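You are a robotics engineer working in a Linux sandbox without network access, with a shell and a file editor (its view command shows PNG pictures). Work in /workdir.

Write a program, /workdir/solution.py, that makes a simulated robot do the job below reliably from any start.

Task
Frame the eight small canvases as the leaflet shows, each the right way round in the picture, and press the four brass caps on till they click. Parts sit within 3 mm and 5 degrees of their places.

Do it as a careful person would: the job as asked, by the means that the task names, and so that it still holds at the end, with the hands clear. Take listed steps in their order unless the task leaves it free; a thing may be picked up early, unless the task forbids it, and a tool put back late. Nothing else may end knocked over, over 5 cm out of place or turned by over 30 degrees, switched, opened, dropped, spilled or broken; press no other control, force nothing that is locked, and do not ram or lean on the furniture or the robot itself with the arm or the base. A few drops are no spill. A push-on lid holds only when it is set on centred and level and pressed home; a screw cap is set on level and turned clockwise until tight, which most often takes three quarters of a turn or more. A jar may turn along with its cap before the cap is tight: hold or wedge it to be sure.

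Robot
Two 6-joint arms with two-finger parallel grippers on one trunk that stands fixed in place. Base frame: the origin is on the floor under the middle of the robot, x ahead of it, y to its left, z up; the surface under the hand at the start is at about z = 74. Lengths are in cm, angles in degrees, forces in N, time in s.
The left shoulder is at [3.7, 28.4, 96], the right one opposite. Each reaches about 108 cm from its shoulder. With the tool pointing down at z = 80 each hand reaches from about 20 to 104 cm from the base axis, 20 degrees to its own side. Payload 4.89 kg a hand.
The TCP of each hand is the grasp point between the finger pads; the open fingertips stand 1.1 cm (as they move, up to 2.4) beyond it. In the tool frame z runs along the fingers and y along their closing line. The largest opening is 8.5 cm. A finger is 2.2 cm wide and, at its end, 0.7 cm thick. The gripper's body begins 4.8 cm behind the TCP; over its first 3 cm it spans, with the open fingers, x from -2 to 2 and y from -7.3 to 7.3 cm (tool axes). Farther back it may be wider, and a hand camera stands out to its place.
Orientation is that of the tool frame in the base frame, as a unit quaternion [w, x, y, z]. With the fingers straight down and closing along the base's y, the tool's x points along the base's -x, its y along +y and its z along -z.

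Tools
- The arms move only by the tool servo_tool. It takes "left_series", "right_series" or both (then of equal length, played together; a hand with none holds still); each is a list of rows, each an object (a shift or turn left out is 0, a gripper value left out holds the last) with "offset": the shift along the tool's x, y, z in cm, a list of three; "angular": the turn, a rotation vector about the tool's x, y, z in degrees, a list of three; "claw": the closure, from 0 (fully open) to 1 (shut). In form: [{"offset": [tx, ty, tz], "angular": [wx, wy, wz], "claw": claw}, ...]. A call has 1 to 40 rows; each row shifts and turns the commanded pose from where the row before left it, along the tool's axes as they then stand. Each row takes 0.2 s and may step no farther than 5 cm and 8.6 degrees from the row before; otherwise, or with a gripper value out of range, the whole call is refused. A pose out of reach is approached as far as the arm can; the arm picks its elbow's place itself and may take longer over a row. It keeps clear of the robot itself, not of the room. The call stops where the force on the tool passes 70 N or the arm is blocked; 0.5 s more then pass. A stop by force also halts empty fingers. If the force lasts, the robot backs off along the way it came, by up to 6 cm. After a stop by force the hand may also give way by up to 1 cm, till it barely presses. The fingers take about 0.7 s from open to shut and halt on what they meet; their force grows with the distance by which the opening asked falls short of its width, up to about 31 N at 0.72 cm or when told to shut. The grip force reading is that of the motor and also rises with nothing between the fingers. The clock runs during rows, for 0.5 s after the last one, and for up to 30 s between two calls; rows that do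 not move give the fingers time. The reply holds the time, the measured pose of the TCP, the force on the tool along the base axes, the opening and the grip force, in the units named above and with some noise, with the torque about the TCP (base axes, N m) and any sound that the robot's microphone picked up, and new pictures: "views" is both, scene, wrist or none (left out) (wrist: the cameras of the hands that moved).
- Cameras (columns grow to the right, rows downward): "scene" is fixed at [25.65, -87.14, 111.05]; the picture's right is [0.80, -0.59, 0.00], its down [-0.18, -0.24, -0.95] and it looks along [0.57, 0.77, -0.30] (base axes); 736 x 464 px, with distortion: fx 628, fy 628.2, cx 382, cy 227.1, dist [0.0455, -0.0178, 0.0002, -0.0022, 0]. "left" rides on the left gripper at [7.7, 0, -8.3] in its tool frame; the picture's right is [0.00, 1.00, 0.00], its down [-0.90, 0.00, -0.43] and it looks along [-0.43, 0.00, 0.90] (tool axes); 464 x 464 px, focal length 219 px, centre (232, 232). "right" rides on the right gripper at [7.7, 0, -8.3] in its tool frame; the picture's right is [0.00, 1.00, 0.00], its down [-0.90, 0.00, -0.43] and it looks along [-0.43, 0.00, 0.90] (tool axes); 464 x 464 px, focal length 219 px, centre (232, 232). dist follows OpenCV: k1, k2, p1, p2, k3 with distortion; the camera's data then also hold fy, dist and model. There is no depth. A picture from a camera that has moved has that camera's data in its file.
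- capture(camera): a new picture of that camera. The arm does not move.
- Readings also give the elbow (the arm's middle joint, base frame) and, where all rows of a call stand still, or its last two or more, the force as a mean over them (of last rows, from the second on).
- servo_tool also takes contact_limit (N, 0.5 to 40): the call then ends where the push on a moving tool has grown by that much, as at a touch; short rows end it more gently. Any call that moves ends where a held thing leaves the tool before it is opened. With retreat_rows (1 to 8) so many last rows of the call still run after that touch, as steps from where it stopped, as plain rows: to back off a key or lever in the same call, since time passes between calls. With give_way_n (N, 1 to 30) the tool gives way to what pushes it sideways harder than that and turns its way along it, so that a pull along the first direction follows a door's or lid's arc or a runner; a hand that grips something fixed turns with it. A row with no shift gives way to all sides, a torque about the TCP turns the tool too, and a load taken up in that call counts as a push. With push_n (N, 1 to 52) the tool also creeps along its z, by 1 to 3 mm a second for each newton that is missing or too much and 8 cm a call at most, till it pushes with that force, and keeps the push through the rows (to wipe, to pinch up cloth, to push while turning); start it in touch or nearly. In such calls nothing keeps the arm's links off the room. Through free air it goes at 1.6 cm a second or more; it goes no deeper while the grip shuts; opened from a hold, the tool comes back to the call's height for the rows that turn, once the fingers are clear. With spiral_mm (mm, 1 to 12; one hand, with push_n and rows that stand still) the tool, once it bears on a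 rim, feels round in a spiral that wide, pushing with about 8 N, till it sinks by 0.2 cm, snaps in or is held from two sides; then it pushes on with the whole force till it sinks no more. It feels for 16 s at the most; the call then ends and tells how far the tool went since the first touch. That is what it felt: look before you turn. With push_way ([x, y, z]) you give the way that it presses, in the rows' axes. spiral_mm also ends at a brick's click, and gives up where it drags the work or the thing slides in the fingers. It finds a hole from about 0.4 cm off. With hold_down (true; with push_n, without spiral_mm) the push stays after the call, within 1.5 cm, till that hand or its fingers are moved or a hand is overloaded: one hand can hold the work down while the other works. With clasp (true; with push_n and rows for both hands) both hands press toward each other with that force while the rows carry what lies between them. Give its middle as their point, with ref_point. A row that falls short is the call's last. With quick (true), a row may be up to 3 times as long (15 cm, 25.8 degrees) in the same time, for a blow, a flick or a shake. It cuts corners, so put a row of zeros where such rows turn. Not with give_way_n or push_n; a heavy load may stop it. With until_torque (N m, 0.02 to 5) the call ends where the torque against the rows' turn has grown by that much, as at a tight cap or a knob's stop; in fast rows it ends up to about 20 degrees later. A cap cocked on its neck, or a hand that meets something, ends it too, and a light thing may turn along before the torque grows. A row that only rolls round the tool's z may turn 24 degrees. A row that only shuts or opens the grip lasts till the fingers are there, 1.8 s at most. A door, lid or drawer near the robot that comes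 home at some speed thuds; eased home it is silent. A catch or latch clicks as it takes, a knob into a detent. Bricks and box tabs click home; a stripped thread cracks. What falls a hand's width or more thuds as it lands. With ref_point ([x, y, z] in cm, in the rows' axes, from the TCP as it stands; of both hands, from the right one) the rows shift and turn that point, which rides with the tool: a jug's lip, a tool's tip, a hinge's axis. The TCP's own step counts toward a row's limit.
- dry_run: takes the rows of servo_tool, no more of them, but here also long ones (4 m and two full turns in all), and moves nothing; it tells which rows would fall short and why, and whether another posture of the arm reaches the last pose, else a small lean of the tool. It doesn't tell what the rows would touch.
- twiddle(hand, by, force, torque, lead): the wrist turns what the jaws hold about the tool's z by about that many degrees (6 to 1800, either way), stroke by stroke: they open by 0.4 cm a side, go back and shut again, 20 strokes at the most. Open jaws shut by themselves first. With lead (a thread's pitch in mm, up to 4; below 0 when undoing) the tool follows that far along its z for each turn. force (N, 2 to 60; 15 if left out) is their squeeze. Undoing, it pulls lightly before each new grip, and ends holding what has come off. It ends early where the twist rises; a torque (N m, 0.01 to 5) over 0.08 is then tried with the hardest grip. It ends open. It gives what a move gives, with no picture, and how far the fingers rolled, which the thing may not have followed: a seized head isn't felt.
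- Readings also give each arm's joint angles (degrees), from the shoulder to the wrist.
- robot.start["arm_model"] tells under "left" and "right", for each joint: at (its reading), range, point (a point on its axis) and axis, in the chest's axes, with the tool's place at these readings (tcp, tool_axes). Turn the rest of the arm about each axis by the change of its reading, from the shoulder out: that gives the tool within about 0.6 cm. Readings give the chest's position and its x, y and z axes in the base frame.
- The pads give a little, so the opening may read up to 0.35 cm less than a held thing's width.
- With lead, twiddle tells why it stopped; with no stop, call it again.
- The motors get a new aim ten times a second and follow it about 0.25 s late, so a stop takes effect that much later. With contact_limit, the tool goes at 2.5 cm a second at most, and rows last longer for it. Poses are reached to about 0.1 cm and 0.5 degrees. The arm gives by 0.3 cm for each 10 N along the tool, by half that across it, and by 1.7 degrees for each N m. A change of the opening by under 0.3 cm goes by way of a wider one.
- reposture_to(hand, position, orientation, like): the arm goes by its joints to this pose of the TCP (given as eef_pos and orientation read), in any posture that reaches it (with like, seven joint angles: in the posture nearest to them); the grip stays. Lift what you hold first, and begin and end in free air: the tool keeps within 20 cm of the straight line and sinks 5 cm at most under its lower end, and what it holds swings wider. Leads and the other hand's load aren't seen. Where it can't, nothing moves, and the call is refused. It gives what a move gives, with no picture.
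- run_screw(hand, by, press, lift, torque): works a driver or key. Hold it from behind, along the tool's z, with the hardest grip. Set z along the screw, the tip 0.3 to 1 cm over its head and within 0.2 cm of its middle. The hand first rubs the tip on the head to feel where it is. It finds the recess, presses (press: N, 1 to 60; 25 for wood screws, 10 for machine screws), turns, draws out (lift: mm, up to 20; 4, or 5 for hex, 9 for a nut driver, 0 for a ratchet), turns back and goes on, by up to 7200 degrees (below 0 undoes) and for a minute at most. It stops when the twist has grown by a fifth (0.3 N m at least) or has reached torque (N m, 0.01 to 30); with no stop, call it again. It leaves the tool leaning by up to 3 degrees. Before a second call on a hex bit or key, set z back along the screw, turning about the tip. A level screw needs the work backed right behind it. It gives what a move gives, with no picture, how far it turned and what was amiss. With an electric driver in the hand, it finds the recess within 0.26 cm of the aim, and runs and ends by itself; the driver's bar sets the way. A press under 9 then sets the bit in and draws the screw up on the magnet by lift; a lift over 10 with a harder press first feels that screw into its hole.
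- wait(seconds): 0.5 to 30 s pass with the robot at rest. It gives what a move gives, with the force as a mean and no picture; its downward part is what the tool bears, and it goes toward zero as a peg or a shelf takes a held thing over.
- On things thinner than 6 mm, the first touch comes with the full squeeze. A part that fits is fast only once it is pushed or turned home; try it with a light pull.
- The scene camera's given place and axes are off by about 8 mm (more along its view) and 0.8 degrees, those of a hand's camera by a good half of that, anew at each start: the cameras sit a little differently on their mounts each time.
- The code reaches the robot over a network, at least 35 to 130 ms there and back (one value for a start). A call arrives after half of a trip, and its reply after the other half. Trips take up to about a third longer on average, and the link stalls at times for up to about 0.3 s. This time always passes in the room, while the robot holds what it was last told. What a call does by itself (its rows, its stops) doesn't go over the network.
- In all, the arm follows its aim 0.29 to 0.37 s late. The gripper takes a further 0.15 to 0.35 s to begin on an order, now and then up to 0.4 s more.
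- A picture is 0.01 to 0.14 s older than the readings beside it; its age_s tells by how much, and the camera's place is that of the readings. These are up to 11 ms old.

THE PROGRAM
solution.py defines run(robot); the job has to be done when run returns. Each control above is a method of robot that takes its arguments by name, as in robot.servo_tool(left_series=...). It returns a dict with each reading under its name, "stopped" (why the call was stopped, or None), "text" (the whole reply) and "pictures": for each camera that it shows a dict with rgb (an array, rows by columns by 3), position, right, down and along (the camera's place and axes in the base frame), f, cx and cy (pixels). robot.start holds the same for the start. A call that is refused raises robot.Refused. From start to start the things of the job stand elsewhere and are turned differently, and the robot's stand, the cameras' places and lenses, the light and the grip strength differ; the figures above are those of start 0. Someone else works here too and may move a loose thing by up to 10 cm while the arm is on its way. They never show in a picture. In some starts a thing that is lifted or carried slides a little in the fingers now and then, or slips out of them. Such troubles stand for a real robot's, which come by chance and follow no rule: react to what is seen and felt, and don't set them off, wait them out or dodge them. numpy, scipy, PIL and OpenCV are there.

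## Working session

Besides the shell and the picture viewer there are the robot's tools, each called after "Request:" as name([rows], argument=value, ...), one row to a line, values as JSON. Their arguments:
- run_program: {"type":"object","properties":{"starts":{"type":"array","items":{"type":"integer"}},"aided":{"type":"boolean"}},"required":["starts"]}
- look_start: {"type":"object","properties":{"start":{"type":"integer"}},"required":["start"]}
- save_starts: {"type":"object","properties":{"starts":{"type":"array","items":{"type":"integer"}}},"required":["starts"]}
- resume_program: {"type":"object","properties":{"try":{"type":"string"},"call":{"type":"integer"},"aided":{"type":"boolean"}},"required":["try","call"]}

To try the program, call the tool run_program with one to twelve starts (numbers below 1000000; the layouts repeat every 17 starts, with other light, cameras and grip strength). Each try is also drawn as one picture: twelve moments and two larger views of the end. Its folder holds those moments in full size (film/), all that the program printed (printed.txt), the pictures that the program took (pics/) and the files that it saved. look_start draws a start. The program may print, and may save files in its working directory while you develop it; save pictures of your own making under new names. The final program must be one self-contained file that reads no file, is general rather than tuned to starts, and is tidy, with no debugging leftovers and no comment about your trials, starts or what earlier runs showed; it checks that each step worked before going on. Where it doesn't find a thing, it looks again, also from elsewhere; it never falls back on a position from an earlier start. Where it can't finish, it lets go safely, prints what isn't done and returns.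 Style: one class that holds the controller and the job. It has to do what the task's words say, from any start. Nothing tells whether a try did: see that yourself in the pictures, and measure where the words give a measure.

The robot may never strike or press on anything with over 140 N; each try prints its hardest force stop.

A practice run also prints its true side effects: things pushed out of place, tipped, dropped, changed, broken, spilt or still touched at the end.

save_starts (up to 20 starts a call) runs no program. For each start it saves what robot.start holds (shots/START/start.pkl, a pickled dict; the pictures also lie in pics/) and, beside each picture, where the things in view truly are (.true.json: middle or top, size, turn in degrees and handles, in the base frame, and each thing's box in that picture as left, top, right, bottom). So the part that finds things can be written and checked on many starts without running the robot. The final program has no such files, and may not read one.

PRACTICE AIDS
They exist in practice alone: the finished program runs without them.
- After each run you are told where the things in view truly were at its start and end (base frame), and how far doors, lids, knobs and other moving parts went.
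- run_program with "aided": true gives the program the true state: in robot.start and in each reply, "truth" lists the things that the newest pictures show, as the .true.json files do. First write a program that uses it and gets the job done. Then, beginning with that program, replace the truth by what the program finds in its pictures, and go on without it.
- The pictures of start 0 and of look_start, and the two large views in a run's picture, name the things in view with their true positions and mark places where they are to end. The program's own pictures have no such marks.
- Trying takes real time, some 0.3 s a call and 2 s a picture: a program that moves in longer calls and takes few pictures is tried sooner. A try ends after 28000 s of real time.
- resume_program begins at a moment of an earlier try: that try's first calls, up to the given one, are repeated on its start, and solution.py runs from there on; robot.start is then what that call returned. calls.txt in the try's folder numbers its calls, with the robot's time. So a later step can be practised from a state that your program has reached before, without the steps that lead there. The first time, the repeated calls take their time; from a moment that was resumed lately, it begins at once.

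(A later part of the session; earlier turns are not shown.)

```bash
cd /workdir/dev; cat b_geo.py
```

```text
# ---------------------------------------------------------------- geometry

def flat(x=0.0, y=0.0, z=0.0, yaw=0.0):
    """The level pose at a point, turned about z."""
    c, s = np.cos(np.radians(yaw)), np.sin(np.radians(yaw))
    return np.array([[c, -s, 0, x], [s, c, 0, y], [0, 0, 1, z], [0, 0, 0, 1.0]])


def framed(place, axes):
    pose = np.eye(4)
    pose[:3, :3], pose[:3, 3] = axes, place
    return pose


def stepped(step):
    """The pose made of a shift and a rotation vector, six numbers in all."""
    return framed(step[:3], Rotation.from_rotvec(np.array(step[3:], float), degrees=True).as_matrix())


def step_between(first, second):
    """The shift and rotation vector, in the first pose's axes, that lead to the second."""
    step = inverse(first) @ second
    return np.r_[step[:3, 3], Rotation.from_matrix(step[:3, :3]).as_rotvec(degrees=True)]


def inverse(pose):
    return framed(-pose[:3, 3] @ pose[:3, :3], pose[:3, :3].T)


def carried(pose, points):
    return np.asarray(points) @ pose[:3, :3].T + pose[:3, 3]


def raised(pose, by):
    return flat(z=by) @ pose


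def yaw_of(pose):
    return np.degrees(np.arctan2(pose[1, 0] - pose[0, 1], pose[0, 0] + pose[1, 1]))


def levelled(pose, z):
    return flat(*pose[:2, 3], z, yaw_of(pose))


def tilt_of(pose):
    return np.degrees(np.arccos(np.clip(pose[2, 2], -1, 1)))


def wrapped(angle):
    return (angle + 180) % 360 - 180


def unit(vectors):
    return vectors / (np.linalg.norm(vectors, axis=-1, keepdims=True) + 1e-12)


def ramp(values, zero, one):
    return np.clip((values - zero) / (one - zero), 0, 1)


def corners(low, high):
    return np.array(list(product(*zip(low, high))), float)


def slab(size, x=0.0, y=0.0, z=0.0):
    """The corners of a box that stands on the given point."""
    length, width, height = size
    return corners((x - length / 2, y - width / 2, z), (x + length / 2, y + width / 2, z + height))


def ring(radius, x, y, z, count=16):
    angles = np.arange(count) * 2 * np.pi / count
    return np.c_[x + radius * np.cos(angles), y + radius * np.sin(angles), np.full(count, z)]


# ---------------------------------------------------------------- models of the parts

def ridge_points(points, spacing=0.2):
    """Rows of (point, direction, two face normals) along the edges of a convex solid."""
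    hull = ConvexHull(points)
    rows = []
    for face, others in enumerate(hull.neighbors):
        for corner, other in enumerate(others):
            normals = hull.equations[[face, other], :3]
            if face < other and normals[0] @ normals[1] < 0.9999:
                a, b = points[np.delete(hull.simplices[face], corner)]
                length = np.linalg.norm(b - a)
                count = int(np.clip(length / spacing, 1, 60))
                ends = min(0.15 / length, 0.3)
                shares = ends + (1 - 2 * ends) * (np.arange(count) + 0.5) / count
                rows += [[a + share * (b - a), unit(b - a), *normals] for share in shares]
    return np.array(rows)


def skin_points(low, high):
    """Points all over a box, 0.7 apart at most."""
    lines = [np.linspace(a, b, int((b - a) / 0.7) + 2) for a, b in zip(low, high)]
    points = np.array(list(product(*lines)))
    return points[((points == low) | (points == high)).any(1)]


def new_thing(name, kind, size, solids, holes=(), screens=()):
    """A thing made of convex solids, each given as (corner points, paint).

    Holes are (x, z) of their rims in the first solid. Screens are further solids whose edges
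    are not used to find the thing.
    """
    ridges = [(ridge_points(points), index) for index, (points, _) in enumerate(solids)]
    for x, z in holes:
        out = ring(1.0, 0, 0, 0, 24)
        up = np.tile((0, 0, 1.0), (24, 1))
        ridges.append((np.stack([(x, 0, z) + 0.385 * out, np.cross(up, out), up, -up - 0.01 * out], 1), -1))
    solids = [*solids, *screens]
    return SimpleNamespace(
        name=name, kind=kind, size=np.array(size), solids=solids, pose=None, place=None, troubles=0,
        skin=np.concatenate([skin_points(points.min(0), points.max(0)) for points, _ in solids]),
        low=np.array([points.min(0) for points, _ in solids]),
        high=np.array([points.max(0) for points, _ in solids]),
        paints=np.array([PAINTS[paint] for _, paint in solids]),
        ridges=np.concatenate([rows for rows, _ in ridges]),
        owners=np.concatenate([np.full(len(rows), index) for rows, index in ridges]))


def new_board(pose=None, fitted=()):
    """The board with its blocks and pins and the parts that are fitted to it."""
    length, width, height = BLOCK
    solids = [(slab(BOARD), 'board')]
    for x, y in SLOTS:
        foot = slab((length, width, height - 0.3), x, y, BOARD[2])
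        crown = slab((length - 0.33, width - 0.33, height), x, y, BOARD[2])
        solids.append((np.r_[foot, crown], 'block'))
    screens = [(slab((0.55, 0.55, PIN_TOP - BOARD[2]), x, y, BOARD[2]), 'steel') for x, y in PINS]
    for part in fitted:
        (solids if part.kind == 'rail' else screens).extend(
            (carried(part.place, points), paint) for points, paint in part.solids)
    board = new_thing('board', 'board', BOARD, solids, screens=screens)
    crisp = (board.owners == 0) | (board.ridges[:, 0, 2] > BOARD[2] + height - 0.31)
    board.pose, board.ridges, board.owners = pose, board.ridges[crisp], board.owners[crisp]
    return board


def new_canvas(colour):
    canvas = new_thing(colour, 'canvas', CANVAS, [(slab(CANVAS), colour)])
    row, column = divmod(COLOURS.index(colour), 4)
    lines = SKETCH.split()[60 * row + column:60 * (row + 1):4]
    canvas.sketch = np.float32([[PAINTS[LETTERS[letter]] for letter in line] for line in lines])
    return canvas


def new_rail(name):
    """A long rail has its half laps below, a short one above."""
    length, width, height = RAILS[name]
    lap = 0 if name == 'long rail' else height / 2
    solids = [(slab((length, width, height / 2), z=lap), 'rail'),
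              (slab((length - 2 * width, width, height / 2), z=height / 2 - lap), 'rail')]
    holes = [(end * (length - width) / 2, lap + height / 2) for end in (-1, 1)]
    return new_thing(name, 'rail', RAILS[name], solids, holes)


def new_cap():
    profile = [(0.8, 0.0), (0.84, 0.2), (0.84, 1.13), (0.67, 1.36), (0.38, 1.52), (0.1, 1.57)]
    points = np.concatenate([ring(radius, 0, 0, z, 24) for radius, z in profile])
    return new_thing('cap', 'cap', CAP, [(points, 'brass')])


# ---------------------------------------------------------------- arm and gripper

def fingertip(gap):
    """How far the fingertips stand beyond the TCP at this opening."""
    return np.sqrt(5.75 ** 2 - (gap / 2 - 0.55) ** 2) - 3.3


def pointing(x, y, z, yaw=0.0, lean=0.0, roll=0.0):
    """A tool pose with the fingers down. At yaw 0 the camera is on the -x side. Lean swings the
    fingertips away from the camera's side, roll swings them along the closing line."""
    return flat(x, y, z, yaw) @ stepped([0, 0, 0, 0, 180 - lean, 0]) @ stepped([0, 0, 0, roll, 0, 0])


def backed(tool, by):
    return tool @ flat(z=-by)


def camera_at(x, y, z, yaw=0.0, lean=0.0):
    """The tool pose that puts the hand's camera at a point."""
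    return pointing(x, y, z, yaw, lean) @ inverse(flat(*CAMERA))


def gripper_boxes(least, most):
    """Low and high corners of boxes round one half of a gripper that opens from least to most."""
    inner, outer, tip = least / 2, most / 2, fingertip(least)
    return np.array([
        [(-1.1, inner, tip - 1.5), (1.1, outer + 0.7, tip)],
        [(-1.1, inner, tip - 4.0), (1.1, outer + 1.5, tip - 1.4)],
        [(-2.0, 0.0, -4.8), (2.0, min(outer + 4.0, 7.3), tip - 4.2)],
        [(-2.0, 0.0, -7.8), (2.0, 7.3, -4.8)],
        [(-4.5, 0.0, -26.0), (4.5, 5.0, -7.0)],
        [(4.0, 0.0, -12.0), (10.6, 2.8, -7.0)]]).transpose(1, 0, 2)


def distance_to_boxes(points, low, high):
    """The least distance from any of the points to any of the boxes; below 0 if one is inside."""
    if not len(points):
        return np.inf
    beyond = np.maximum(low[:, None] - points, points - high[:, None])
    return (np.linalg.norm(np.maximum(beyond, 0), axis=2) + np.minimum(beyond.max(2), 0)).min()


def arm_measures(start, hand):
    """The few lengths of an arm that decide what it can reach."""
    model = start['arm_model'][hand]
    points, normal = np.array(model['point']), np.array(model['axis'][1])
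    tcp = np.array(model['tcp'])
    along = unit(tcp - points[6])
    wrist = tcp + along * ((points[5] - tcp) @ along)

    def apart(a, b):
        return np.linalg.norm(np.cross(a - b, normal))

    return SimpleNamespace(
        base=points[0] + start['chest position'], side=(wrist - points[0]) @ normal,
        span=apart(points[1], points[3]) + apart(points[3], points[4]),
        link=apart(points[4], wrist), tool=np.linalg.norm(tcp - wrist))


def posture(arm, tool):
    """The reach to spare, the heading of the arm's plane and the last joint's angle."""
    along = tool[:3, 2]
    wrist = tool[:3, 3] - arm.tool * along - arm.base
    heading = np.arctan2(wrist[1], wrist[0]) - np.arcsin(np.clip(arm.side / np.hypot(*wrist[:2]), -1, 1))
    ahead = np.array([np.cos(heading), np.sin(heading), 0.0])
    link = unit(-along[2] * ahead + (0, 0, along @ ahead))
    spare = arm.span - np.hypot((wrist - arm.link * link) @ ahead, wrist[2] - arm.link * link[2])
    return spare, np.degrees(heading), np.degrees(np.arctan2(-link @ tool[:3, 1], -link @ tool[:3, 0]))


def strain(arm, tool):
    """How awkward it is to work at a pose and a little above it; infinite if out of reach."""
    spare, _, roll = posture(arm, raised(tool, 5))
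    spare = min(spare, posture(arm, backed(tool, 9))[0] + 1.5)
    if spare < 0.6 or abs(roll) > 168:
        return np.inf
    return 2 * np.exp(-spare / 1.2) + 0.5 * (roll / 150) ** 2


def path(arm, start, goal, pace=4.5):
    """Poses from start to goal. The tool turns the way round that its last joint allows."""
    (_, *first), (_, *last) = posture(arm, start), posture(arm, goal)
    turn = sum(last) - sum(first)
    turn += wrapped(yaw_of(goal @ inverse(start)) - turn)
    rest = step_between(flat(yaw=turn) @ start, goal) * (0, 0, 0, 1, 1, 1)
    shift = goal[:3, 3] - start[:3, 3]
    count = int(max(np.linalg.norm(shift) / pace, (abs(turn) + np.linalg.norm(rest)) / 8) + 0.999) or 1
    return [framed(start[:3, 3] + share * shift,
                   (flat(yaw=share * turn) @ start @ stepped(share * rest))[:3, :3])
            for share in np.arange(1, count + 1) / count]


def grips(part):
    """Ways to hold a level part: the tool's pose in the part's frame, width, style and cost.

    Grips of one style leave the part sitting alike in the fingers. A rail is held towards one
    end, so that the hand's camera sees that end.
    """
    if part.kind == 'canvas':
        ways, low = [(90, CANVAS[0]), (270, CANVAS[0]), (0, CANVAS[1]), (180, CANVAS[1])], 0.7
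    elif part.kind == 'rail':
        ways, low = [(0, part.size[1]), (180, part.size[1])], 0.6
    else:
        ways, low = [(yaw, CAP[0]) for yaw in range(0, 360, 15)], 0.25
    slants = [(lean, 0) for lean in range(-42, 28, 6)]
    if part.kind == 'rail':
        slants += [(0, roll) for roll in (-28, -22, -16, -10, 10, 16, 22, 28)]
    found = []
    for (yaw, width), (lean, roll) in product(ways, slants):
        sine, cosine = np.sin(np.radians(lean)), np.cos(np.radians(lean))
        opening = min(width + 1.0, OPEN)
        ahead = 0.9 * sine
        height = low + (1.1 if part.kind == 'cap' else 0.6) * abs(sine)
        if part.kind == 'rail':
            above = 10.7 * cosine - 7.7 * sine + height - part.size[2]
            sight = 7.7 * cosine + 10.7 * sine + above * np.tan(np.radians(18 - lean))
            ahead = min(sight - part.size[0] / 2 - 0.3, 0.0)
        if roll:
            height, opening = 0.3 + 2.5 * abs(np.sin(np.radians(roll))), 3.8
        tool = backed(flat(yaw=yaw) @ pointing(ahead, 0, height, 0, lean, roll), fingertip(width))
        found.append(SimpleNamespace(
            tool=tool, width=width, opening=opening, rolled=bool(roll),
            style=(yaw if part.kind == 'canvas' else 0, lean, roll),
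            cost=(lean / 20) ** 2 + 2.5 * (width > 7) + (10 + abs(roll) / 4) * bool(roll)))
    return found
```

```bash
cd /workdir/dev; cat c_vis.py
```

```text
# ---------------------------------------------------------------- pictures

def project(view, points):
    """Pixels and depths of points in the base frame."""
    local = carried(inverse(view.pose), points)
    depth = np.maximum(local[..., 2], 0.05)
    return local[..., :2] / depth[..., None] * view.focal + view.centre, depth


def rays_through(view, pixels):
    """Base-frame rays of unit depth."""
    local = np.concatenate([(pixels - view.centre) / view.focal, np.ones_like(pixels[..., :1])], -1)
    return local @ view.pose[:3, :3].T


def sample(image, pixels):
    return cv2.remap(image, np.clip(pixels, -99, 999).astype(np.float32), None, cv2.INTER_LINEAR)


def clear_of_hand(view):
    """1 where the picture shows the room, 0 where it shows the gripper or its own border."""
    mask = np.zeros(view.image.shape[:2], np.float32)
    mask[2:385, 2:-2] = 1
    half, tip = view.gap / 2, fingertip(view.gap)
    pad = corners((-1.2, half - 0.04, tip - 4.2), (1.2, half + 1.6, tip + 0.15))
    links = np.r_[corners((-1.7, half, tip - 4.3), (1.7, 7.3, tip - 4.1)),
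                  corners((-1.7, min(half, 0.45 + half / 2), -5.0), (1.7, 7.3, -4.8))]
    for points, side in product((pad, links), (-1, 1)):
        pixels = project(view, carried(view.tool, points * (1, side, 1)))[0]
        cv2.fillConvexPoly(mask, cv2.convexHull(np.int32(pixels.round())), 0)
    return mask


def cast(eye, rays, things, own=None, owners=None):
    """Depth and paint of what each ray meets first. A ray passes through its own solid."""
    depth = np.full(len(rays), np.inf)
    paint = np.tile(PAINTS['table'], (len(rays), 1))
    for thing in things:
        start = carried(inverse(thing.pose), eye)
        way = rays @ thing.pose[:3, :3] + 1e-9
        first, second = (thing.low[:, None] - start) / way, (thing.high[:, None] - start) / way
        enter, leave = np.minimum(first, second).max(2), np.maximum(first, second).min(2)
        enter[(enter > leave) | (enter < 0)] = np.inf
        if thing is own:
            enter[owners, np.arange(len(rays))] = np.inf
        nearer = enter.min(0) < depth
        depth[nearer] = enter.min(0)[nearer]
        paint[nearer] = thing.paints[enter.argmin(0)[nearer]]
    return depth, paint


def outline(view, thing, others):
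    """The thing's visible outline: points, pixels, outward normals and expected colour steps."""
    eye = view.pose[:3, 3]
    points = carried(thing.pose, thing.ridges[:, 0])
    along, first, second = (thing.ridges[:, 1:] @ thing.pose[:3, :3].T).transpose(1, 0, 2)
    sight = points - eye
    pixels, depth = project(view, points)
    keep = ((sight * first).sum(1) * (sight * second).sum(1) < 0) & (depth > 2)
    keep &= sample(view.clear, pixels[None])[0] > 0.99
    points, pixels, depth, along, first, second, sight, owners = (
        values[keep] for values in (points, pixels, depth, along, first, second, sight, thing.owners))
    if not len(points):
        return points, pixels, pixels, points
    across = np.cross(along, sight)
    across *= np.sign((across * (first + second)).sum(1))[:, None]
    normals = unit((across @ view.pose[:3, :3])[:, :2])
    in_hole = owners < 0
    owners = np.maximum(owners, 0)
    hits = [cast(eye, rays_through(view, pixels + out * normals), [thing] + others, thing, owners)
            for out in (0.0, 1.0, 3.5, -3.5)]
    behind = np.where(in_hole[:, None], PAINTS['hole'], hits[1][1])
    steps = behind - thing.paints[owners]
    keep = (hits[0][0] > depth - 0.15) & (hits[3][0] > depth - 1.5)
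    keep &= np.linalg.norm(steps, axis=1) > 0.15
    keep &= in_hole | (hits[1][1] == hits[2][1]).all(1)
    keep &= (sample(view.clear, np.array([pixels - 3 * normals, pixels + 3 * normals])) > 0.99).all(0)
    shade = (~in_hole * steps.mean(1))[:, None]
    steps = np.stack([steps - share * shade for share in SHADE_IGNORED[thing.kind]], 1)
    return points[keep], pixels[keep], normals[keep], unit(steps[keep])


def edge_offsets(view, pixels, normals, steps, reach):
    """How far along its normal each expected edge really lies, and how strong it is."""
    out = np.arange(-reach - 2.25, reach + 2.3, 0.5)
    lines = pixels[:, None] + normals[:, None] * out[:, None]
    sideways = (normals[:, ::-1] * (1, -1))[:, None]
    profile = sum(sample(view.image, lines + k * sideways) for k in (-1, 0, 1)) / 3
    clear = sample(view.clear, lines) > 0.99
    rise = np.einsum('nkc,nsc->nks', profile[:, 3:] - profile[:, :-3], steps).max(2)
    rise *= clear[:, 3:] & clear[:, :-3]
    out = (out[3:] + out[:-3]) / 2
    peak = (rise * np.exp(-0.5 * (out / reach) ** 2) * (abs(out) <= reach)).argmax(1)
    strength = rise[np.arange(len(rise)), peak]
    weight = np.maximum(rise - 0.5 * strength[:, None], 0) * (abs(out - out[peak, None]) <= 1.5)
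    return (weight @ out) / (weight.sum(1) + 1e-9), strength


def pixel_slopes(view, pose, points, normals):
    """How a thing's points move along normals in the picture with its pose and the camera's."""
    local = carried(inverse(view.pose), points)
    slope = np.c_[normals, -(normals * local[:, :2]).sum(1) / local[:, 2]] * view.focal / local[:, 2:]
    own_slope = slope @ view.pose[:3, :3].T @ pose[:3, :3]
    return np.c_[own_slope, np.radians(np.cross(carried(inverse(pose), points), own_slope)),
                 -slope, -np.radians(np.cross(local, slope))]


def edge_terms(view, thing, others, reach):
    """Offsets of a thing's outline in a picture, with their weights and slopes."""
    points, pixels, normals, steps = outline(view, thing, others)
    if not len(points):
        return np.zeros(0), np.zeros(0), np.zeros((0, 12))
    offsets, strength = edge_offsets(view, pixels, normals, steps, reach)
    return offsets, ramp(strength, 0.015, 0.05), pixel_slopes(view, thing.pose, points, normals)


def face_points(cells):
    """The points of a canvas's face at (column, row) of a grid of 1 mm cells."""
    return np.insert((cells - (25, 37.5)) * (0.1, -0.1), 2, CANVAS[2], axis=-1)


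def face_seen(view, pose, margin=0):
    """A canvas's face as the picture shows it at this pose, and where it is in clear view."""
    cells = np.dstack(np.meshgrid(np.arange(-margin, 51.0 + margin), np.arange(-margin, 76.0 + margin)))
    pixels = project(view, carried(pose, face_points(cells)))[0]
    return np.log(np.maximum(sample(view.image, pixels), 0) + 0.15), sample(view.clear, pixels) > 0.99


def brush_terms(view, canvas, others, reach):
    """Offsets of patches of a canvas's known brushwork in a picture, with weights and slopes."""
    reach = int(reach)
    (known, known_clear), (seen, clear) = canvas.face, face_seen(view, canvas.pose, reach)
    known, seen = (face - cv2.GaussianBlur(face, (0, 0), 2.5) for face in (known, seen))
    cells, shifts, scores = [], [], []
    for row, column in product(range(3, 61, 7), range(3, 36, 8)):
        patch = np.s_[row:row + 13, column:column + 13]
        if known_clear[patch].all() and clear[reach:, reach:][patch].all():
            around = seen[row:row + 13 + 2 * reach, column:column + 13 + 2 * reach]
            match = cv2.matchTemplate(around, known[patch], cv2.TM_CCOEFF_NORMED)
            _, score, _, peak = cv2.minMaxLoc(cv2.resize(match, None, fx=5, fy=5, interpolation=cv2.INTER_LANCZOS4))
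            cells.append((column + 6, row + 6))
            shifts.append((np.array(peak) - 2) / 5 - reach)
            scores.append(score)
    cells, shifts = np.reshape(cells, (-1, 2)), np.reshape(shifts, (-1, 2))
    points, found = (carried(canvas.pose, face_points(where)) for where in (cells, cells + shifts))
    offsets = project(view, found)[0] - project(view, points)[0]
    slopes = pixel_slopes(view, canvas.pose, points.repeat(2, 0), np.tile(np.eye(2), (len(points), 1)))
    return offsets.ravel(), ramp(np.repeat(scores, 2), 0.4, 0.7), slopes


def robust_step(offsets, weights, slopes, reach, drift, slack):
    """One Gauss-Newton step that discounts stray edges and keeps the drift within the slack.

    The slack is one amount for each unknown, or rows that each are a likely motion.
    """
    motions = np.diag(slack) if slack.ndim == 1 else slack
    prior = np.linalg.inv(motions.T @ motions + 1e-8 * np.eye(len(drift)))
    step = np.zeros(len(drift))
    for scale in (1.0, 0.5, 0.25, 0.25):
        trust = weights / (1 + ((offsets - slopes @ step) / (scale * reach)) ** 2) ** 2
        normal = slopes.T @ (slopes * trust[:, None]) + prior
        step = np.linalg.solve(normal, slopes.T @ (trust * offsets) - prior @ drift)
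    return step, np.sqrt(np.diag(np.linalg.inv(normal)))


def fit_model(thing, start, views, others, slack, reaches, terms_of=edge_terms):
    """Moves a model from a starting pose till it matches the pictures.

    The result tells the pose, which share of what should be visible was found (support), how
    many points should be visible (seen) and how uncertain the pose remains (spread).
    """
    model = SimpleNamespace(**vars(thing))
    model.pose = start
    for reach in reaches:
        terms = [terms_of(view, model, others, reach) for view in views]
        offsets, weights, slopes = (np.concatenate(values) for values in zip(*terms))
        step, spread = robust_step(offsets, weights, slopes[:, :6], reach,
                                   step_between(start, model.pose), slack)
        model.pose = model.pose @ stepped(step)
    allowed = np.maximum(1.2, 0.07 * np.linalg.norm(slopes[:, :3], axis=1))
    found = (abs(offsets - slopes[:, :6] @ step) < allowed) & (weights > 0.3)
    share = found.sum() / max(len(found), 1)
    ways = unit(slopes[:, :2])
    sides = [sign * ways[:, axis] > 0.8 for axis in (0, 1) for sign in (-1, 1)]
    worst = min([found[side].mean() for side in sides if side.sum() >= 6], default=share)
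    return SimpleNamespace(pose=model.pose, support=(share + worst) / 2, seen=len(found), spread=spread)


def resemblance(canvas, pose, view):
    """How well the face seen at a pose matches the canvas's share of the sketch, up to 1."""
    face, clear = face_seen(view, pose)
    clear = np.pad(np.float32(clear[2:-2, 2:-2]), 2)[..., None]

    def pattern(logs):
        fine, coarse = (cv2.GaussianBlur(logs * clear, (0, 0), width)
                        / (cv2.GaussianBlur(clear, (0, 0), width)[..., None] + 1e-6) for width in (2.5, 12))
        return unit(((fine - coarse) * clear).ravel())

    return pattern(face) @ pattern(np.log(cv2.resize(canvas.sketch, face.shape[1::-1]) + 0.15))


def likeness(image, kind):
    """What a search for this kind of thing looks at: -1 to 1, or the hues for a canvas."""
    red, green, blue = image.transpose(2, 0, 1)
    if kind == 'canvas':
        return np.dstack([red - green, (red + green) / 2 - blue, 0.5 * (image.mean(2) - 0.6)])
    if kind == 'board':
        return 2 * ramp(image.min(2), 0.65, 0.45) - 1
    hue = (green - blue) / np.maximum(red - blue, 0.02)
    hue_fits = ramp(hue, 0.5, 0.6) if kind == 'cap' else ramp(hue, 0.25, 0.35) * ramp(hue, 0.8, 0.7)
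    return 2 * ramp((red - blue) / (red + 0.1), 0.17, 0.3) * hue_fits - 1


def top_view(views, kind, grid, heights):
    """Likeness on a level grid: the least over the heights, mostly from the nearest pictures."""
    total, weights = 0.0, 1e-6
    for view in views:
        image = np.float32(likeness(view.image, kind))
        pixels = [project(view, grid + (0, 0, height))[0] for height in heights]
        clear = np.min([sample(view.clear, layer) for layer in pixels], 0) > 0.99
        weight = (clear * (30 / np.linalg.norm(grid - view.pose[:3, 3], axis=2)) ** 8)[..., None]
        total = total + weight * np.atleast_3d(np.min([sample(image, layer) for layer in pixels], 0))
        weights = weights + weight
    return np.float32(total / weights)


def level_grid(window, cell, level):
    (x0, x1), (y0, y1) = window
    return np.dstack(np.meshgrid(np.arange(x0, x1, cell), np.arange(y0, y1, cell), [level], indexing='ij'))


def sightings(thing, views, window, level, count=6):
    """The poses on a level, best first, at which the pictures look most like the thing."""
    length, width, height = thing.size
    cell = 0.25 if thing.kind == 'cap' else 0.5
    grid = level_grid(window, cell, level)
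    heights = [height] if thing.kind == 'canvas' else [0.2, height / 2, height - 0.2]
    top = top_view(views, thing.kind, grid, heights)
    span = np.ceil((np.hypot(length, width) / 2 + 1) / cell) * cell
    around = level_grid([(-span, span + cell / 2)] * 2, cell, 0.0)
    yaws = {'cap': [0], 'canvas': range(0, 360, 10)}.get(thing.kind, range(0, 180, 2))
    scores = []
    for yaw in yaws:
        x, y, _ = carried(flat(yaw=-yaw), around).transpose(2, 0, 1)
        beyond = np.maximum(abs(x) - length / 2, abs(y) - width / 2)
        if thing.kind == 'cap':
            beyond = np.hypot(x, y) - length / 2
        inside, border = np.float32(beyond < -0.1), np.float32((beyond > 0.3) & (beyond < 1.2))
        if thing.kind == 'canvas':
            cells = np.dstack([(x / length + 0.5) * 10 - 0.5, (0.5 - y / width) * 15 - 0.5])
            hues = sample(likeness(thing.sketch, 'canvas'), np.clip(cells, 0, (9, 14))) * inside[..., None]
            match = sum(cv2.filter2D(top[..., k], -1, hues[..., k], borderType=0) for k in range(3))
            power = cv2.filter2D(np.square(top).sum(2), -1, inside, borderType=0)
            scores.append(2 * match / (power + np.square(hues).sum()))
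        else:
            stress = np.where(abs(x) > length / 2 - 1.2, 0.6 * length / width, 1.0).clip(1)
            kernel = sum(sign * stress * area / (stress * area).sum()
                         for sign, area in ((1, inside), (-1, border)))
            scores.append(cv2.filter2D(top, -1, kernel / 2, borderType=0))
    best, turn = np.max(scores, 0), np.argmax(scores, 0)
    peaks = np.argwhere((best >= cv2.dilate(best, np.ones((7, 7)))) & (best > 0.3))
    peaks = sorted(map(tuple, peaks), key=lambda peak: -best[peak])[:count]
    return [flat(*grid[peak], yaws[turn[peak]]) for peak in peaks]


def table_outline(views):
    """The outline of the largest white, level area."""
    grid = level_grid(ROOM, 0.5, TABLE)
    white = np.uint8(top_view(views, 'board', grid, [0.0])[..., 0] < -0.5)
    white = cv2.morphologyEx(white, cv2.MORPH_OPEN, np.ones((3, 3)))
    contours, _ = cv2.findContours(white, cv2.RETR_EXTERNAL, cv2.CHAIN_APPROX_SIMPLE)
    hull = cv2.convexHull(max(contours, key=cv2.contourArea))[:, 0]
    return ConvexHull(grid[hull[:, 1], hull[:, 0], :2]).equations


def standing_points(views):
    """Points well above the table on which three neighbouring pictures agree: the leaflets."""
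    patch = np.dstack(np.meshgrid(np.arange(-4.0, 5), np.arange(-4.0, 5))).reshape(-1, 2)
    depths = 1 / np.linspace(1 / 18, 1 / 62, 150)
    found = [np.zeros((0, 3))]
    for view in views:
        grey = view.image.mean(2)
        pixels = cv2.goodFeaturesToTrack(grey, 250, 0.03, 5, mask=cv2.erode(np.uint8(view.clear), np.ones((9, 9))))
        if pixels is None:
            continue
        wanted = sample(grey, pixels + patch)
        wanted = unit(wanted - wanted.mean(1, keepdims=True))
        points = view.pose[:3, 3] + rays_through(view, pixels) * depths[:, None]
        scores = []
        for other in sorted(views, key=lambda v: np.linalg.norm(v.pose[:3, 3] - view.pose[:3, 3]))[1:5]:
            there = project(other, points)[0]
            seen = sample(other.image.mean(2), (there[:, :, None] + patch).reshape(len(points), -1, 2))
            seen = seen.reshape(*points.shape[:2], -1)
            match = np.einsum('ndp,np->nd', unit(seen - seen.mean(2, keepdims=True)), wanted)
            match = cv2.dilate(np.float32(match), np.ones((1, 3)))
            scores.append(match * (sample(other.clear, there) > 0.99))
        agreed = np.sort(scores, 0)[-2]
        found.append(points[np.arange(len(points)), agreed.argmax(1)][agreed.max(1) > 0.75])
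    points = np.concatenate(found)
    points = points[points[:, 2] > TABLE + 3]
    return points[cKDTree(points).query_ball_point(points, 2.5, return_length=True) >= 4]
```

```bash
cd /workdir/dev; cat d_ctl.py
```

```text
class Framer:
    """Drives both arms and does the job. A step that fails raises RuntimeError and is tried anew."""

    def __init__(self, robot):
        self.robot = robot
        self.reading = robot.start
        self.arms = {hand: arm_measures(robot.start, hand) for hand in SIDES}
        self.aim = {hand: self.tool(hand) for hand in SIDES}
        self.mount = {hand: np.eye(4) for hand in SIDES}
        self.white = {}
        self.working = None
        self.held = None
        self.table = None
        self.standing = np.zeros((0, 3))
        self.board = new_board()
        self.parts = ([new_canvas(colour) for colour in LAYING]
                      + [new_rail(name) for name in RAILS for _ in range(2)]
                      + [new_cap() for _ in PINS])

    # ------------------------------------------------------------ moving

    def tool(self, hand):
        w, x, y, z = self.reading[f'{hand}_orientation']
        return framed(self.reading[f'{hand}_eef_pos'], Rotation.from_quat([x, y, z, w]).as_matrix())

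    def gap(self, hand):
        return self.reading[f'{hand}_finger_gap']

    def servo(self, hand, poses, gap=None, still=0, **options):
        """Runs the tool through the poses and tells why it was stopped, if it was."""
        steps = [step_between(a, b) for a, b in zip([self.aim[hand]] + poses, poses)]
        rows = [{'offset': step[:3].tolist(), 'angular': step[3:].tolist()} for step in steps]
        rows += [{} for _ in range(still)]
        if gap is not None:
            rows[0]['claw'] = float(np.clip(1 - gap / OPEN, 0, 1))
        for first in range(0, len(rows), 40):
            wanted = {key: value for key, value in options.items()
                      if key != 'views' or first + 40 >= len(rows)}
            self.reading = self.robot.servo_tool(**{f'{hand}_series': rows[first:first + 40]}, **wanted)
            if self.reading['stopped']:
                break
        self.follow(hand, poses[-1] if poses else self.aim[hand], np.abs(steps + [np.zeros(6)]).sum(0))
        if self.held:
            self.held.part.pose = self.tool(hand) @ self.held.seat
            if self.gap(hand) < self.held.width - 0.45 or 'left the tool' in (self.reading['stopped'] or ''):
                self.held.part.pose = levelled(self.held.part.pose, TABLE)
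                self.held = None
                raise RuntimeError('it slipped out of the fingers')
        return self.reading['stopped']

    def follow(self, hand, goal, travelled):
        """Keeps track of the commanded pose, from which the next rows count.

        Short moves end with a fresh small error, so their readings correct the belief in part.
        """
        error = step_between(goal, self.tool(hand))
        if self.reading['stopped']:
            self.aim[hand] = self.tool(hand)
        elif np.linalg.norm(self.reading[f'{hand}_wrist_force']) > 3:
            self.aim[hand] = goal
        elif abs(error[:3]).max() > 0.6 or abs(error[3:]).max() > 1.5:
            self.aim[hand] = self.tool(hand)
        else:
            shares = [0.0 if amount < least else 0.35 if amount < 4 else 1.0
                      for amount, least in ((travelled[:3].sum(), 0.1), (travelled[3:].sum(), 0.5))]
            self.aim[hand] = goal @ stepped(error * np.repeat(shares, 3))

    def go(self, hand, goal, pace=4.5, **options):
        return self.servo(hand, path(self.arms[hand], self.aim[hand], goal, pace), **options)

    def grip(self, hand, gap):
        self.servo(hand, [], gap, still=1)

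    def travel(self, hand, goal, gap=None, look=False):
        """Goes to a pose through free air, nearer to the robot where the straight way won't do."""
        self.use(hand)
        arm, start = self.arms[hand], self.aim[hand]
        cloud = self.cloud(self.held and self.held.part)
        routes = []
        for pull in (0, 4, 8, 14, 22):
            inner = [flat(*(pull * unit((arm.base - pose[:3, 3]) * (1, 1, 0)))) @ pose
                     for pose in (start, goal)]
            stops = [start, *(inner if pull else []), goal]
            poses = [pose for a, b in zip(stops, stops[1:]) for pose in path(arm, a, b)]
            trouble = sum(max(0.3 - posture(arm, pose)[0], 0)
                          + max(1.0 - self.room_for(pose, self.gap(hand), self.gap(hand), cloud), 0)
                          for pose in poses[:-1])
            routes.append((trouble + pull / 100, poses))
            if not trouble:
                break
        poses = min(routes, key=lambda route: route[0])[1]
        return self.arrive(hand, poses, gap, look)

    def arrive(self, hand, poses, gap=None, look=False):
        """Runs through poses that should be free; with look, returns the picture from the last."""
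        options = {'still': 2, 'views': 'wrist'} if look else {}
        if self.servo(hand, poses, gap, **options):
            raise RuntimeError('the arm was stopped on its way')
        return self.view(hand, self.reading['pictures'][hand]) if look else None

    def move(self, hand, goal, gap=None, look=False, pace=3.0):
        return self.arrive(hand, path(self.arms[hand], self.aim[hand], goal, pace), gap, look)

    def use(self, hand):
        """Makes way for this hand by parking the other."""
        if self.working not in (None, hand):
            self.park(self.working)
        self.working = hand

    def rise(self, hand):
        """Draws a low hand back along its fingers, clear of all that lies on the table."""
        lack = TABLE + 12 - self.aim[hand][2, 3]
        if lack > 0:
            self.move(hand, backed(self.aim[hand], lack + 1))

    def park(self, hand):
        self.working = hand
        self.rise(hand)
        self.travel(hand, pointing(56, 52 * SIDES[hand], TABLE + 26), None if self.held else OPEN)
        self.working = None

    # ------------------------------------------------------------ free space

    def others(self, thing=None):
        """The board and the loose parts, as far as their poses are known."""
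        return [other for other in [self.board] + self.parts
                if other is not thing and other.pose is not None and other.place is None]

    def cloud(self, without=None):
        """Points on all that stands on the table. The leaflets get a wide berth."""
        margins = corners((-2, -2.5, -2), (2, 2.5, 2))
        return np.concatenate([carried(other.pose, other.skin) for other in self.others(without)]
                              + [(self.standing[:, None] + margins).reshape(-1, 3)])

    def room_for(self, tool, least, most, cloud):
        """The least distance between the gripper at a pose and the cloud."""
        near = cloud[(abs(cloud - backed(tool, 5)[:3, 3]) < (15, 15, 9.5)).all(1)]
        points = carried(inverse(tool), near)
        points[:, 1] = abs(points[:, 1])
        return distance_to_boxes(points, *gripper_boxes(least, most))

    def table_margin(self, points):
        return -(points[:, :2] @ self.table[:, :2].T + self.table[:, 2]).max()

    def footing(self, thing, pose, cloud):
        """A thing's distance, lying at a pose, from the cloud and from the table's edge."""
        low, high = thing.size * (-0.5, -0.5, -99), thing.size * (0.5, 0.5, 99)
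        return (distance_to_boxes(carried(inverse(pose), cloud), low[None], high[None]),
                self.table_margin(carried(pose, slab(thing.size))))

    # ------------------------------------------------------------ seeing

    def view(self, hand, picture):
        """A picture, scaled to a white table, with the pose of the camera that took it."""
        rgb = np.float32(picture['rgb'])
        if hand not in self.white:
            colours = rgb[:250].reshape(-1, 3)
            level = colours.min(1)
            self.white[hand] = np.median(colours[level > 0.75 * np.percentile(level, 95)], 0)
        axes = np.array([picture['right'], picture['down'], picture['along']]).T
        axes = Rotation.from_matrix(axes).as_matrix()
        tool = framed(self.tool(hand)[:3, 3], axes @ np.linalg.inv(CAMERA_AXES))
        view = SimpleNamespace(
            hand=hand, image=rgb / self.white[hand], gap=self.gap(hand), tool=tool,
            given=framed(carried(tool, CAMERA), axes), focal=picture['f'],
            centre=np.array([picture['cx'], picture['cy']]) - 0.5)
        view.pose = view.given @ self.mount[hand]
        view.clear = clear_of_hand(view)
        return view

    def look_from(self, hand, tool):
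        return self.travel(hand, tool, None if self.held else OPEN, True)

    def survey(self, hand, x, lean):
        """A row of pictures over one hand's half of the table, from the outside in."""
        return [self.look_from(hand, camera_at(x, SIDES[hand] * y, TABLE + 34, 0, lean))
                for y in (56, 43, 30, 17, 5)]

    def calibrate(self, hand, views):
        """Finds how the camera really sits on the hand, from pictures of the board from all round."""
        x, y = self.board.pose[:2, 3]
        side, around = SIDES[hand], []
        for yaw, lean, height in ((0, 0, 26), (-65, 10, 21), (-25, -18, 19), (55, -5, 17),
                                  (110, -25, 21), (145, -25, 16)):
            for back in range(2, 20, 3):
                tool = flat(x - back, y + side * back / 2) @ camera_at(0, 0, TABLE + height, side * yaw, lean)
                if posture(self.arms[hand], tool)[0] > 1:
                    around.append(self.look_from(hand, tool))
                    break
        start, mount = self.board.pose, np.eye(4)
        slack = np.r_[LYING, 1, 1, 1, 1.5, 1.5, 1.5]
        for reach in (14, 12, 10, 8, 6, 4, 3, 2, 2, 2):
            terms = [edge_terms(view, self.board, [], reach) for view in around]
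            drift = np.r_[step_between(start, self.board.pose), step_between(np.eye(4), mount)]
            step, _ = robust_step(*(np.concatenate(values) for values in zip(*terms)), reach, drift, slack)
            self.board.pose, mount = self.board.pose @ stepped(step[:6]), mount @ stepped(step[6:])
            for view in around + views:
                view.pose = view.given @ mount
        self.mount[hand] = mount
        return fit_model(self.board, self.board.pose, around, [], STEADY, [2]).support > 0.85

    def check(self, thing, start, views, slack=LYING, off=0.8):
        """The thing's pose near a starting pose, or None if the pictures don't show it there."""
        views = sorted(views, key=lambda view: np.linalg.norm(view.pose[:3, 3] - start[:3, 3]))[:4]
        reach = np.clip(off * views[0].focal / np.linalg.norm(views[0].pose[:3, 3] - start[:3, 3]), 3, 14)
        fit = fit_model(thing, start, views, self.others(thing), slack, np.geomspace(reach, 2, 5).round())
        if fit.seen < 12 or fit.spread[:2].max() > 0.12:
            return None
        if thing.kind != 'canvas':
            return fit.pose if fit.support > (0.7 if thing.kind == 'cap' else 0.62) else None
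        best = max(views, key=lambda view: face_seen(view, fit.pose)[1].mean().round(1))
        right, reversed_ = (resemblance(thing, fit.pose @ flat(yaw=turn), best) for turn in (0, 180))
        return fit.pose if fit.support > 0.45 and right > max(0.45, reversed_ + 0.15) else None

    def vacant(self, thing, pose):
        """Whether a thing's middle would be over the table at this pose, and not in another thing."""
        middle = carried(pose, [thing.size * (0, 0, 0.5)])
        return self.table_margin(middle) > -3 and all(
            distance_to_boxes(carried(inverse(other.pose), middle), other.low, other.high) > 0.3
            for other in self.others(thing))

    def find(self, thing, views, window=ROOM, slack=LYING, levels=LEVELS[:1]):
        """Looks for a thing in pictures that were taken; sets its pose if it is there."""
        starts = [] if thing.pose is None else [thing.pose]
        starts += [start for level in levels for start in sightings(thing, views, window, TABLE + level, 12)]
        for start, (x, y, yaw) in product(starts, RESTARTS[thing.kind]):
            if thing is self.board and start[:3, 0] @ thing.pose[:3, 0] < 0:
                start = start @ flat(yaw=180)
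            pose = self.check(thing, start @ flat(x, y, 0, yaw), views, slack) if self.vacant(thing, start) else None
            if pose is not None and self.vacant(thing, pose):
                lying = abs(carried(pose, slab(thing.size * (1, 1, 0)))[:, 2] - TABLE).max() < 0.5
                thing.pose = levelled(pose, TABLE) if lying else pose
                return True
        return False

    def search(self, thing, hand):
        """Looks for a thing round where it last was, then over the whole table."""
        levels = LEVELS[:1] if thing is self.board else LEVELS
        self.rise(hand)
        if thing.pose is not None:
            x, y = thing.pose[:2, 3]
            window = ((x - 18, x + 18), (y - 18, y + 18))
            views = [self.overlook(hand, x + ahead, y + side) for ahead, side in ((0, -8), (6, 0), (0, 8))]
            if self.find(thing, views, window, FALLEN[thing.kind], levels):
                return
        for x, lean in SURVEYS:
            views = [view for side in ([hand] if self.held else SIDES) for view in self.survey(side, x, lean)]
            if self.find(thing, views) or self.find(thing, views, ROOM, FALLEN[thing.kind], levels):
                return
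        raise RuntimeError('it is nowhere to be seen')

    def overlook(self, hand, x, y, height=27.0):
        """A picture of a spot from as nearly above it as the arm can."""
        for back in range(5, 60, 3):
            way = unit(np.array([x, y]) - self.arms[hand].base[:2])
            lean = np.clip(np.degrees(np.arctan2(back, height)) - 15, 0, 30)
            tool = camera_at(*((x, y) - back * way), TABLE + height, np.degrees(np.arctan2(*way[::-1])), lean)
            if posture(self.arms[hand], tool)[0] > 1 and self.room_for(tool, OPEN, OPEN, self.cloud()) > 3:
                break
        return self.look_from(hand, tool)

    def track_board(self, view):
        """Brings the board's pose up to date; False if it isn't where it was."""
        others = [other for other in self.others(self.board)
                  if np.linalg.norm(other.pose[:2, 3] - view.tool[:2, 3]) < 32]
        for slack, reaches, least in ((2 * STEADY, (5, 4, 3, 2, 2), 0.7), (8 * STEADY, (14, 10, 6, 4, 2, 2), 0.5)):
            fit = fit_model(self.board, self.board.pose, [view], others, slack, reaches)
            if fit.seen < 10:
                return True
            if fit.support > least:
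                self.board.pose = fit.pose
                return True
        return False

    def take_stock(self):
        """Surveys the table, calibrates both cameras and finds all the parts."""
        for hand in SIDES:
            self.park(hand)
        for x, lean in SURVEYS:
            rows = {hand: self.survey(hand, x, lean) for hand in SIDES}
            views = rows['left'] + rows['right']
            self.board.pose, = sightings(self.board, views, ROOM, TABLE, 1) or [None]
            if self.board.pose is not None and all(self.calibrate(hand, rows[hand]) for hand in ('right', 'left')):
                break
        else:
            raise RuntimeError('the board was not found')
        self.board.pose = self.board.pose @ flat(yaw=0 if self.board.pose[0, 1] > 0 else 180)
        self.table = table_outline(views)
        points = standing_points(views)
        self.standing = points[(abs(carried(inverse(self.board.pose), points)) > (17, 13, 99)).any(1)]
        for part in self.parts:
            self.find(part, views)
```

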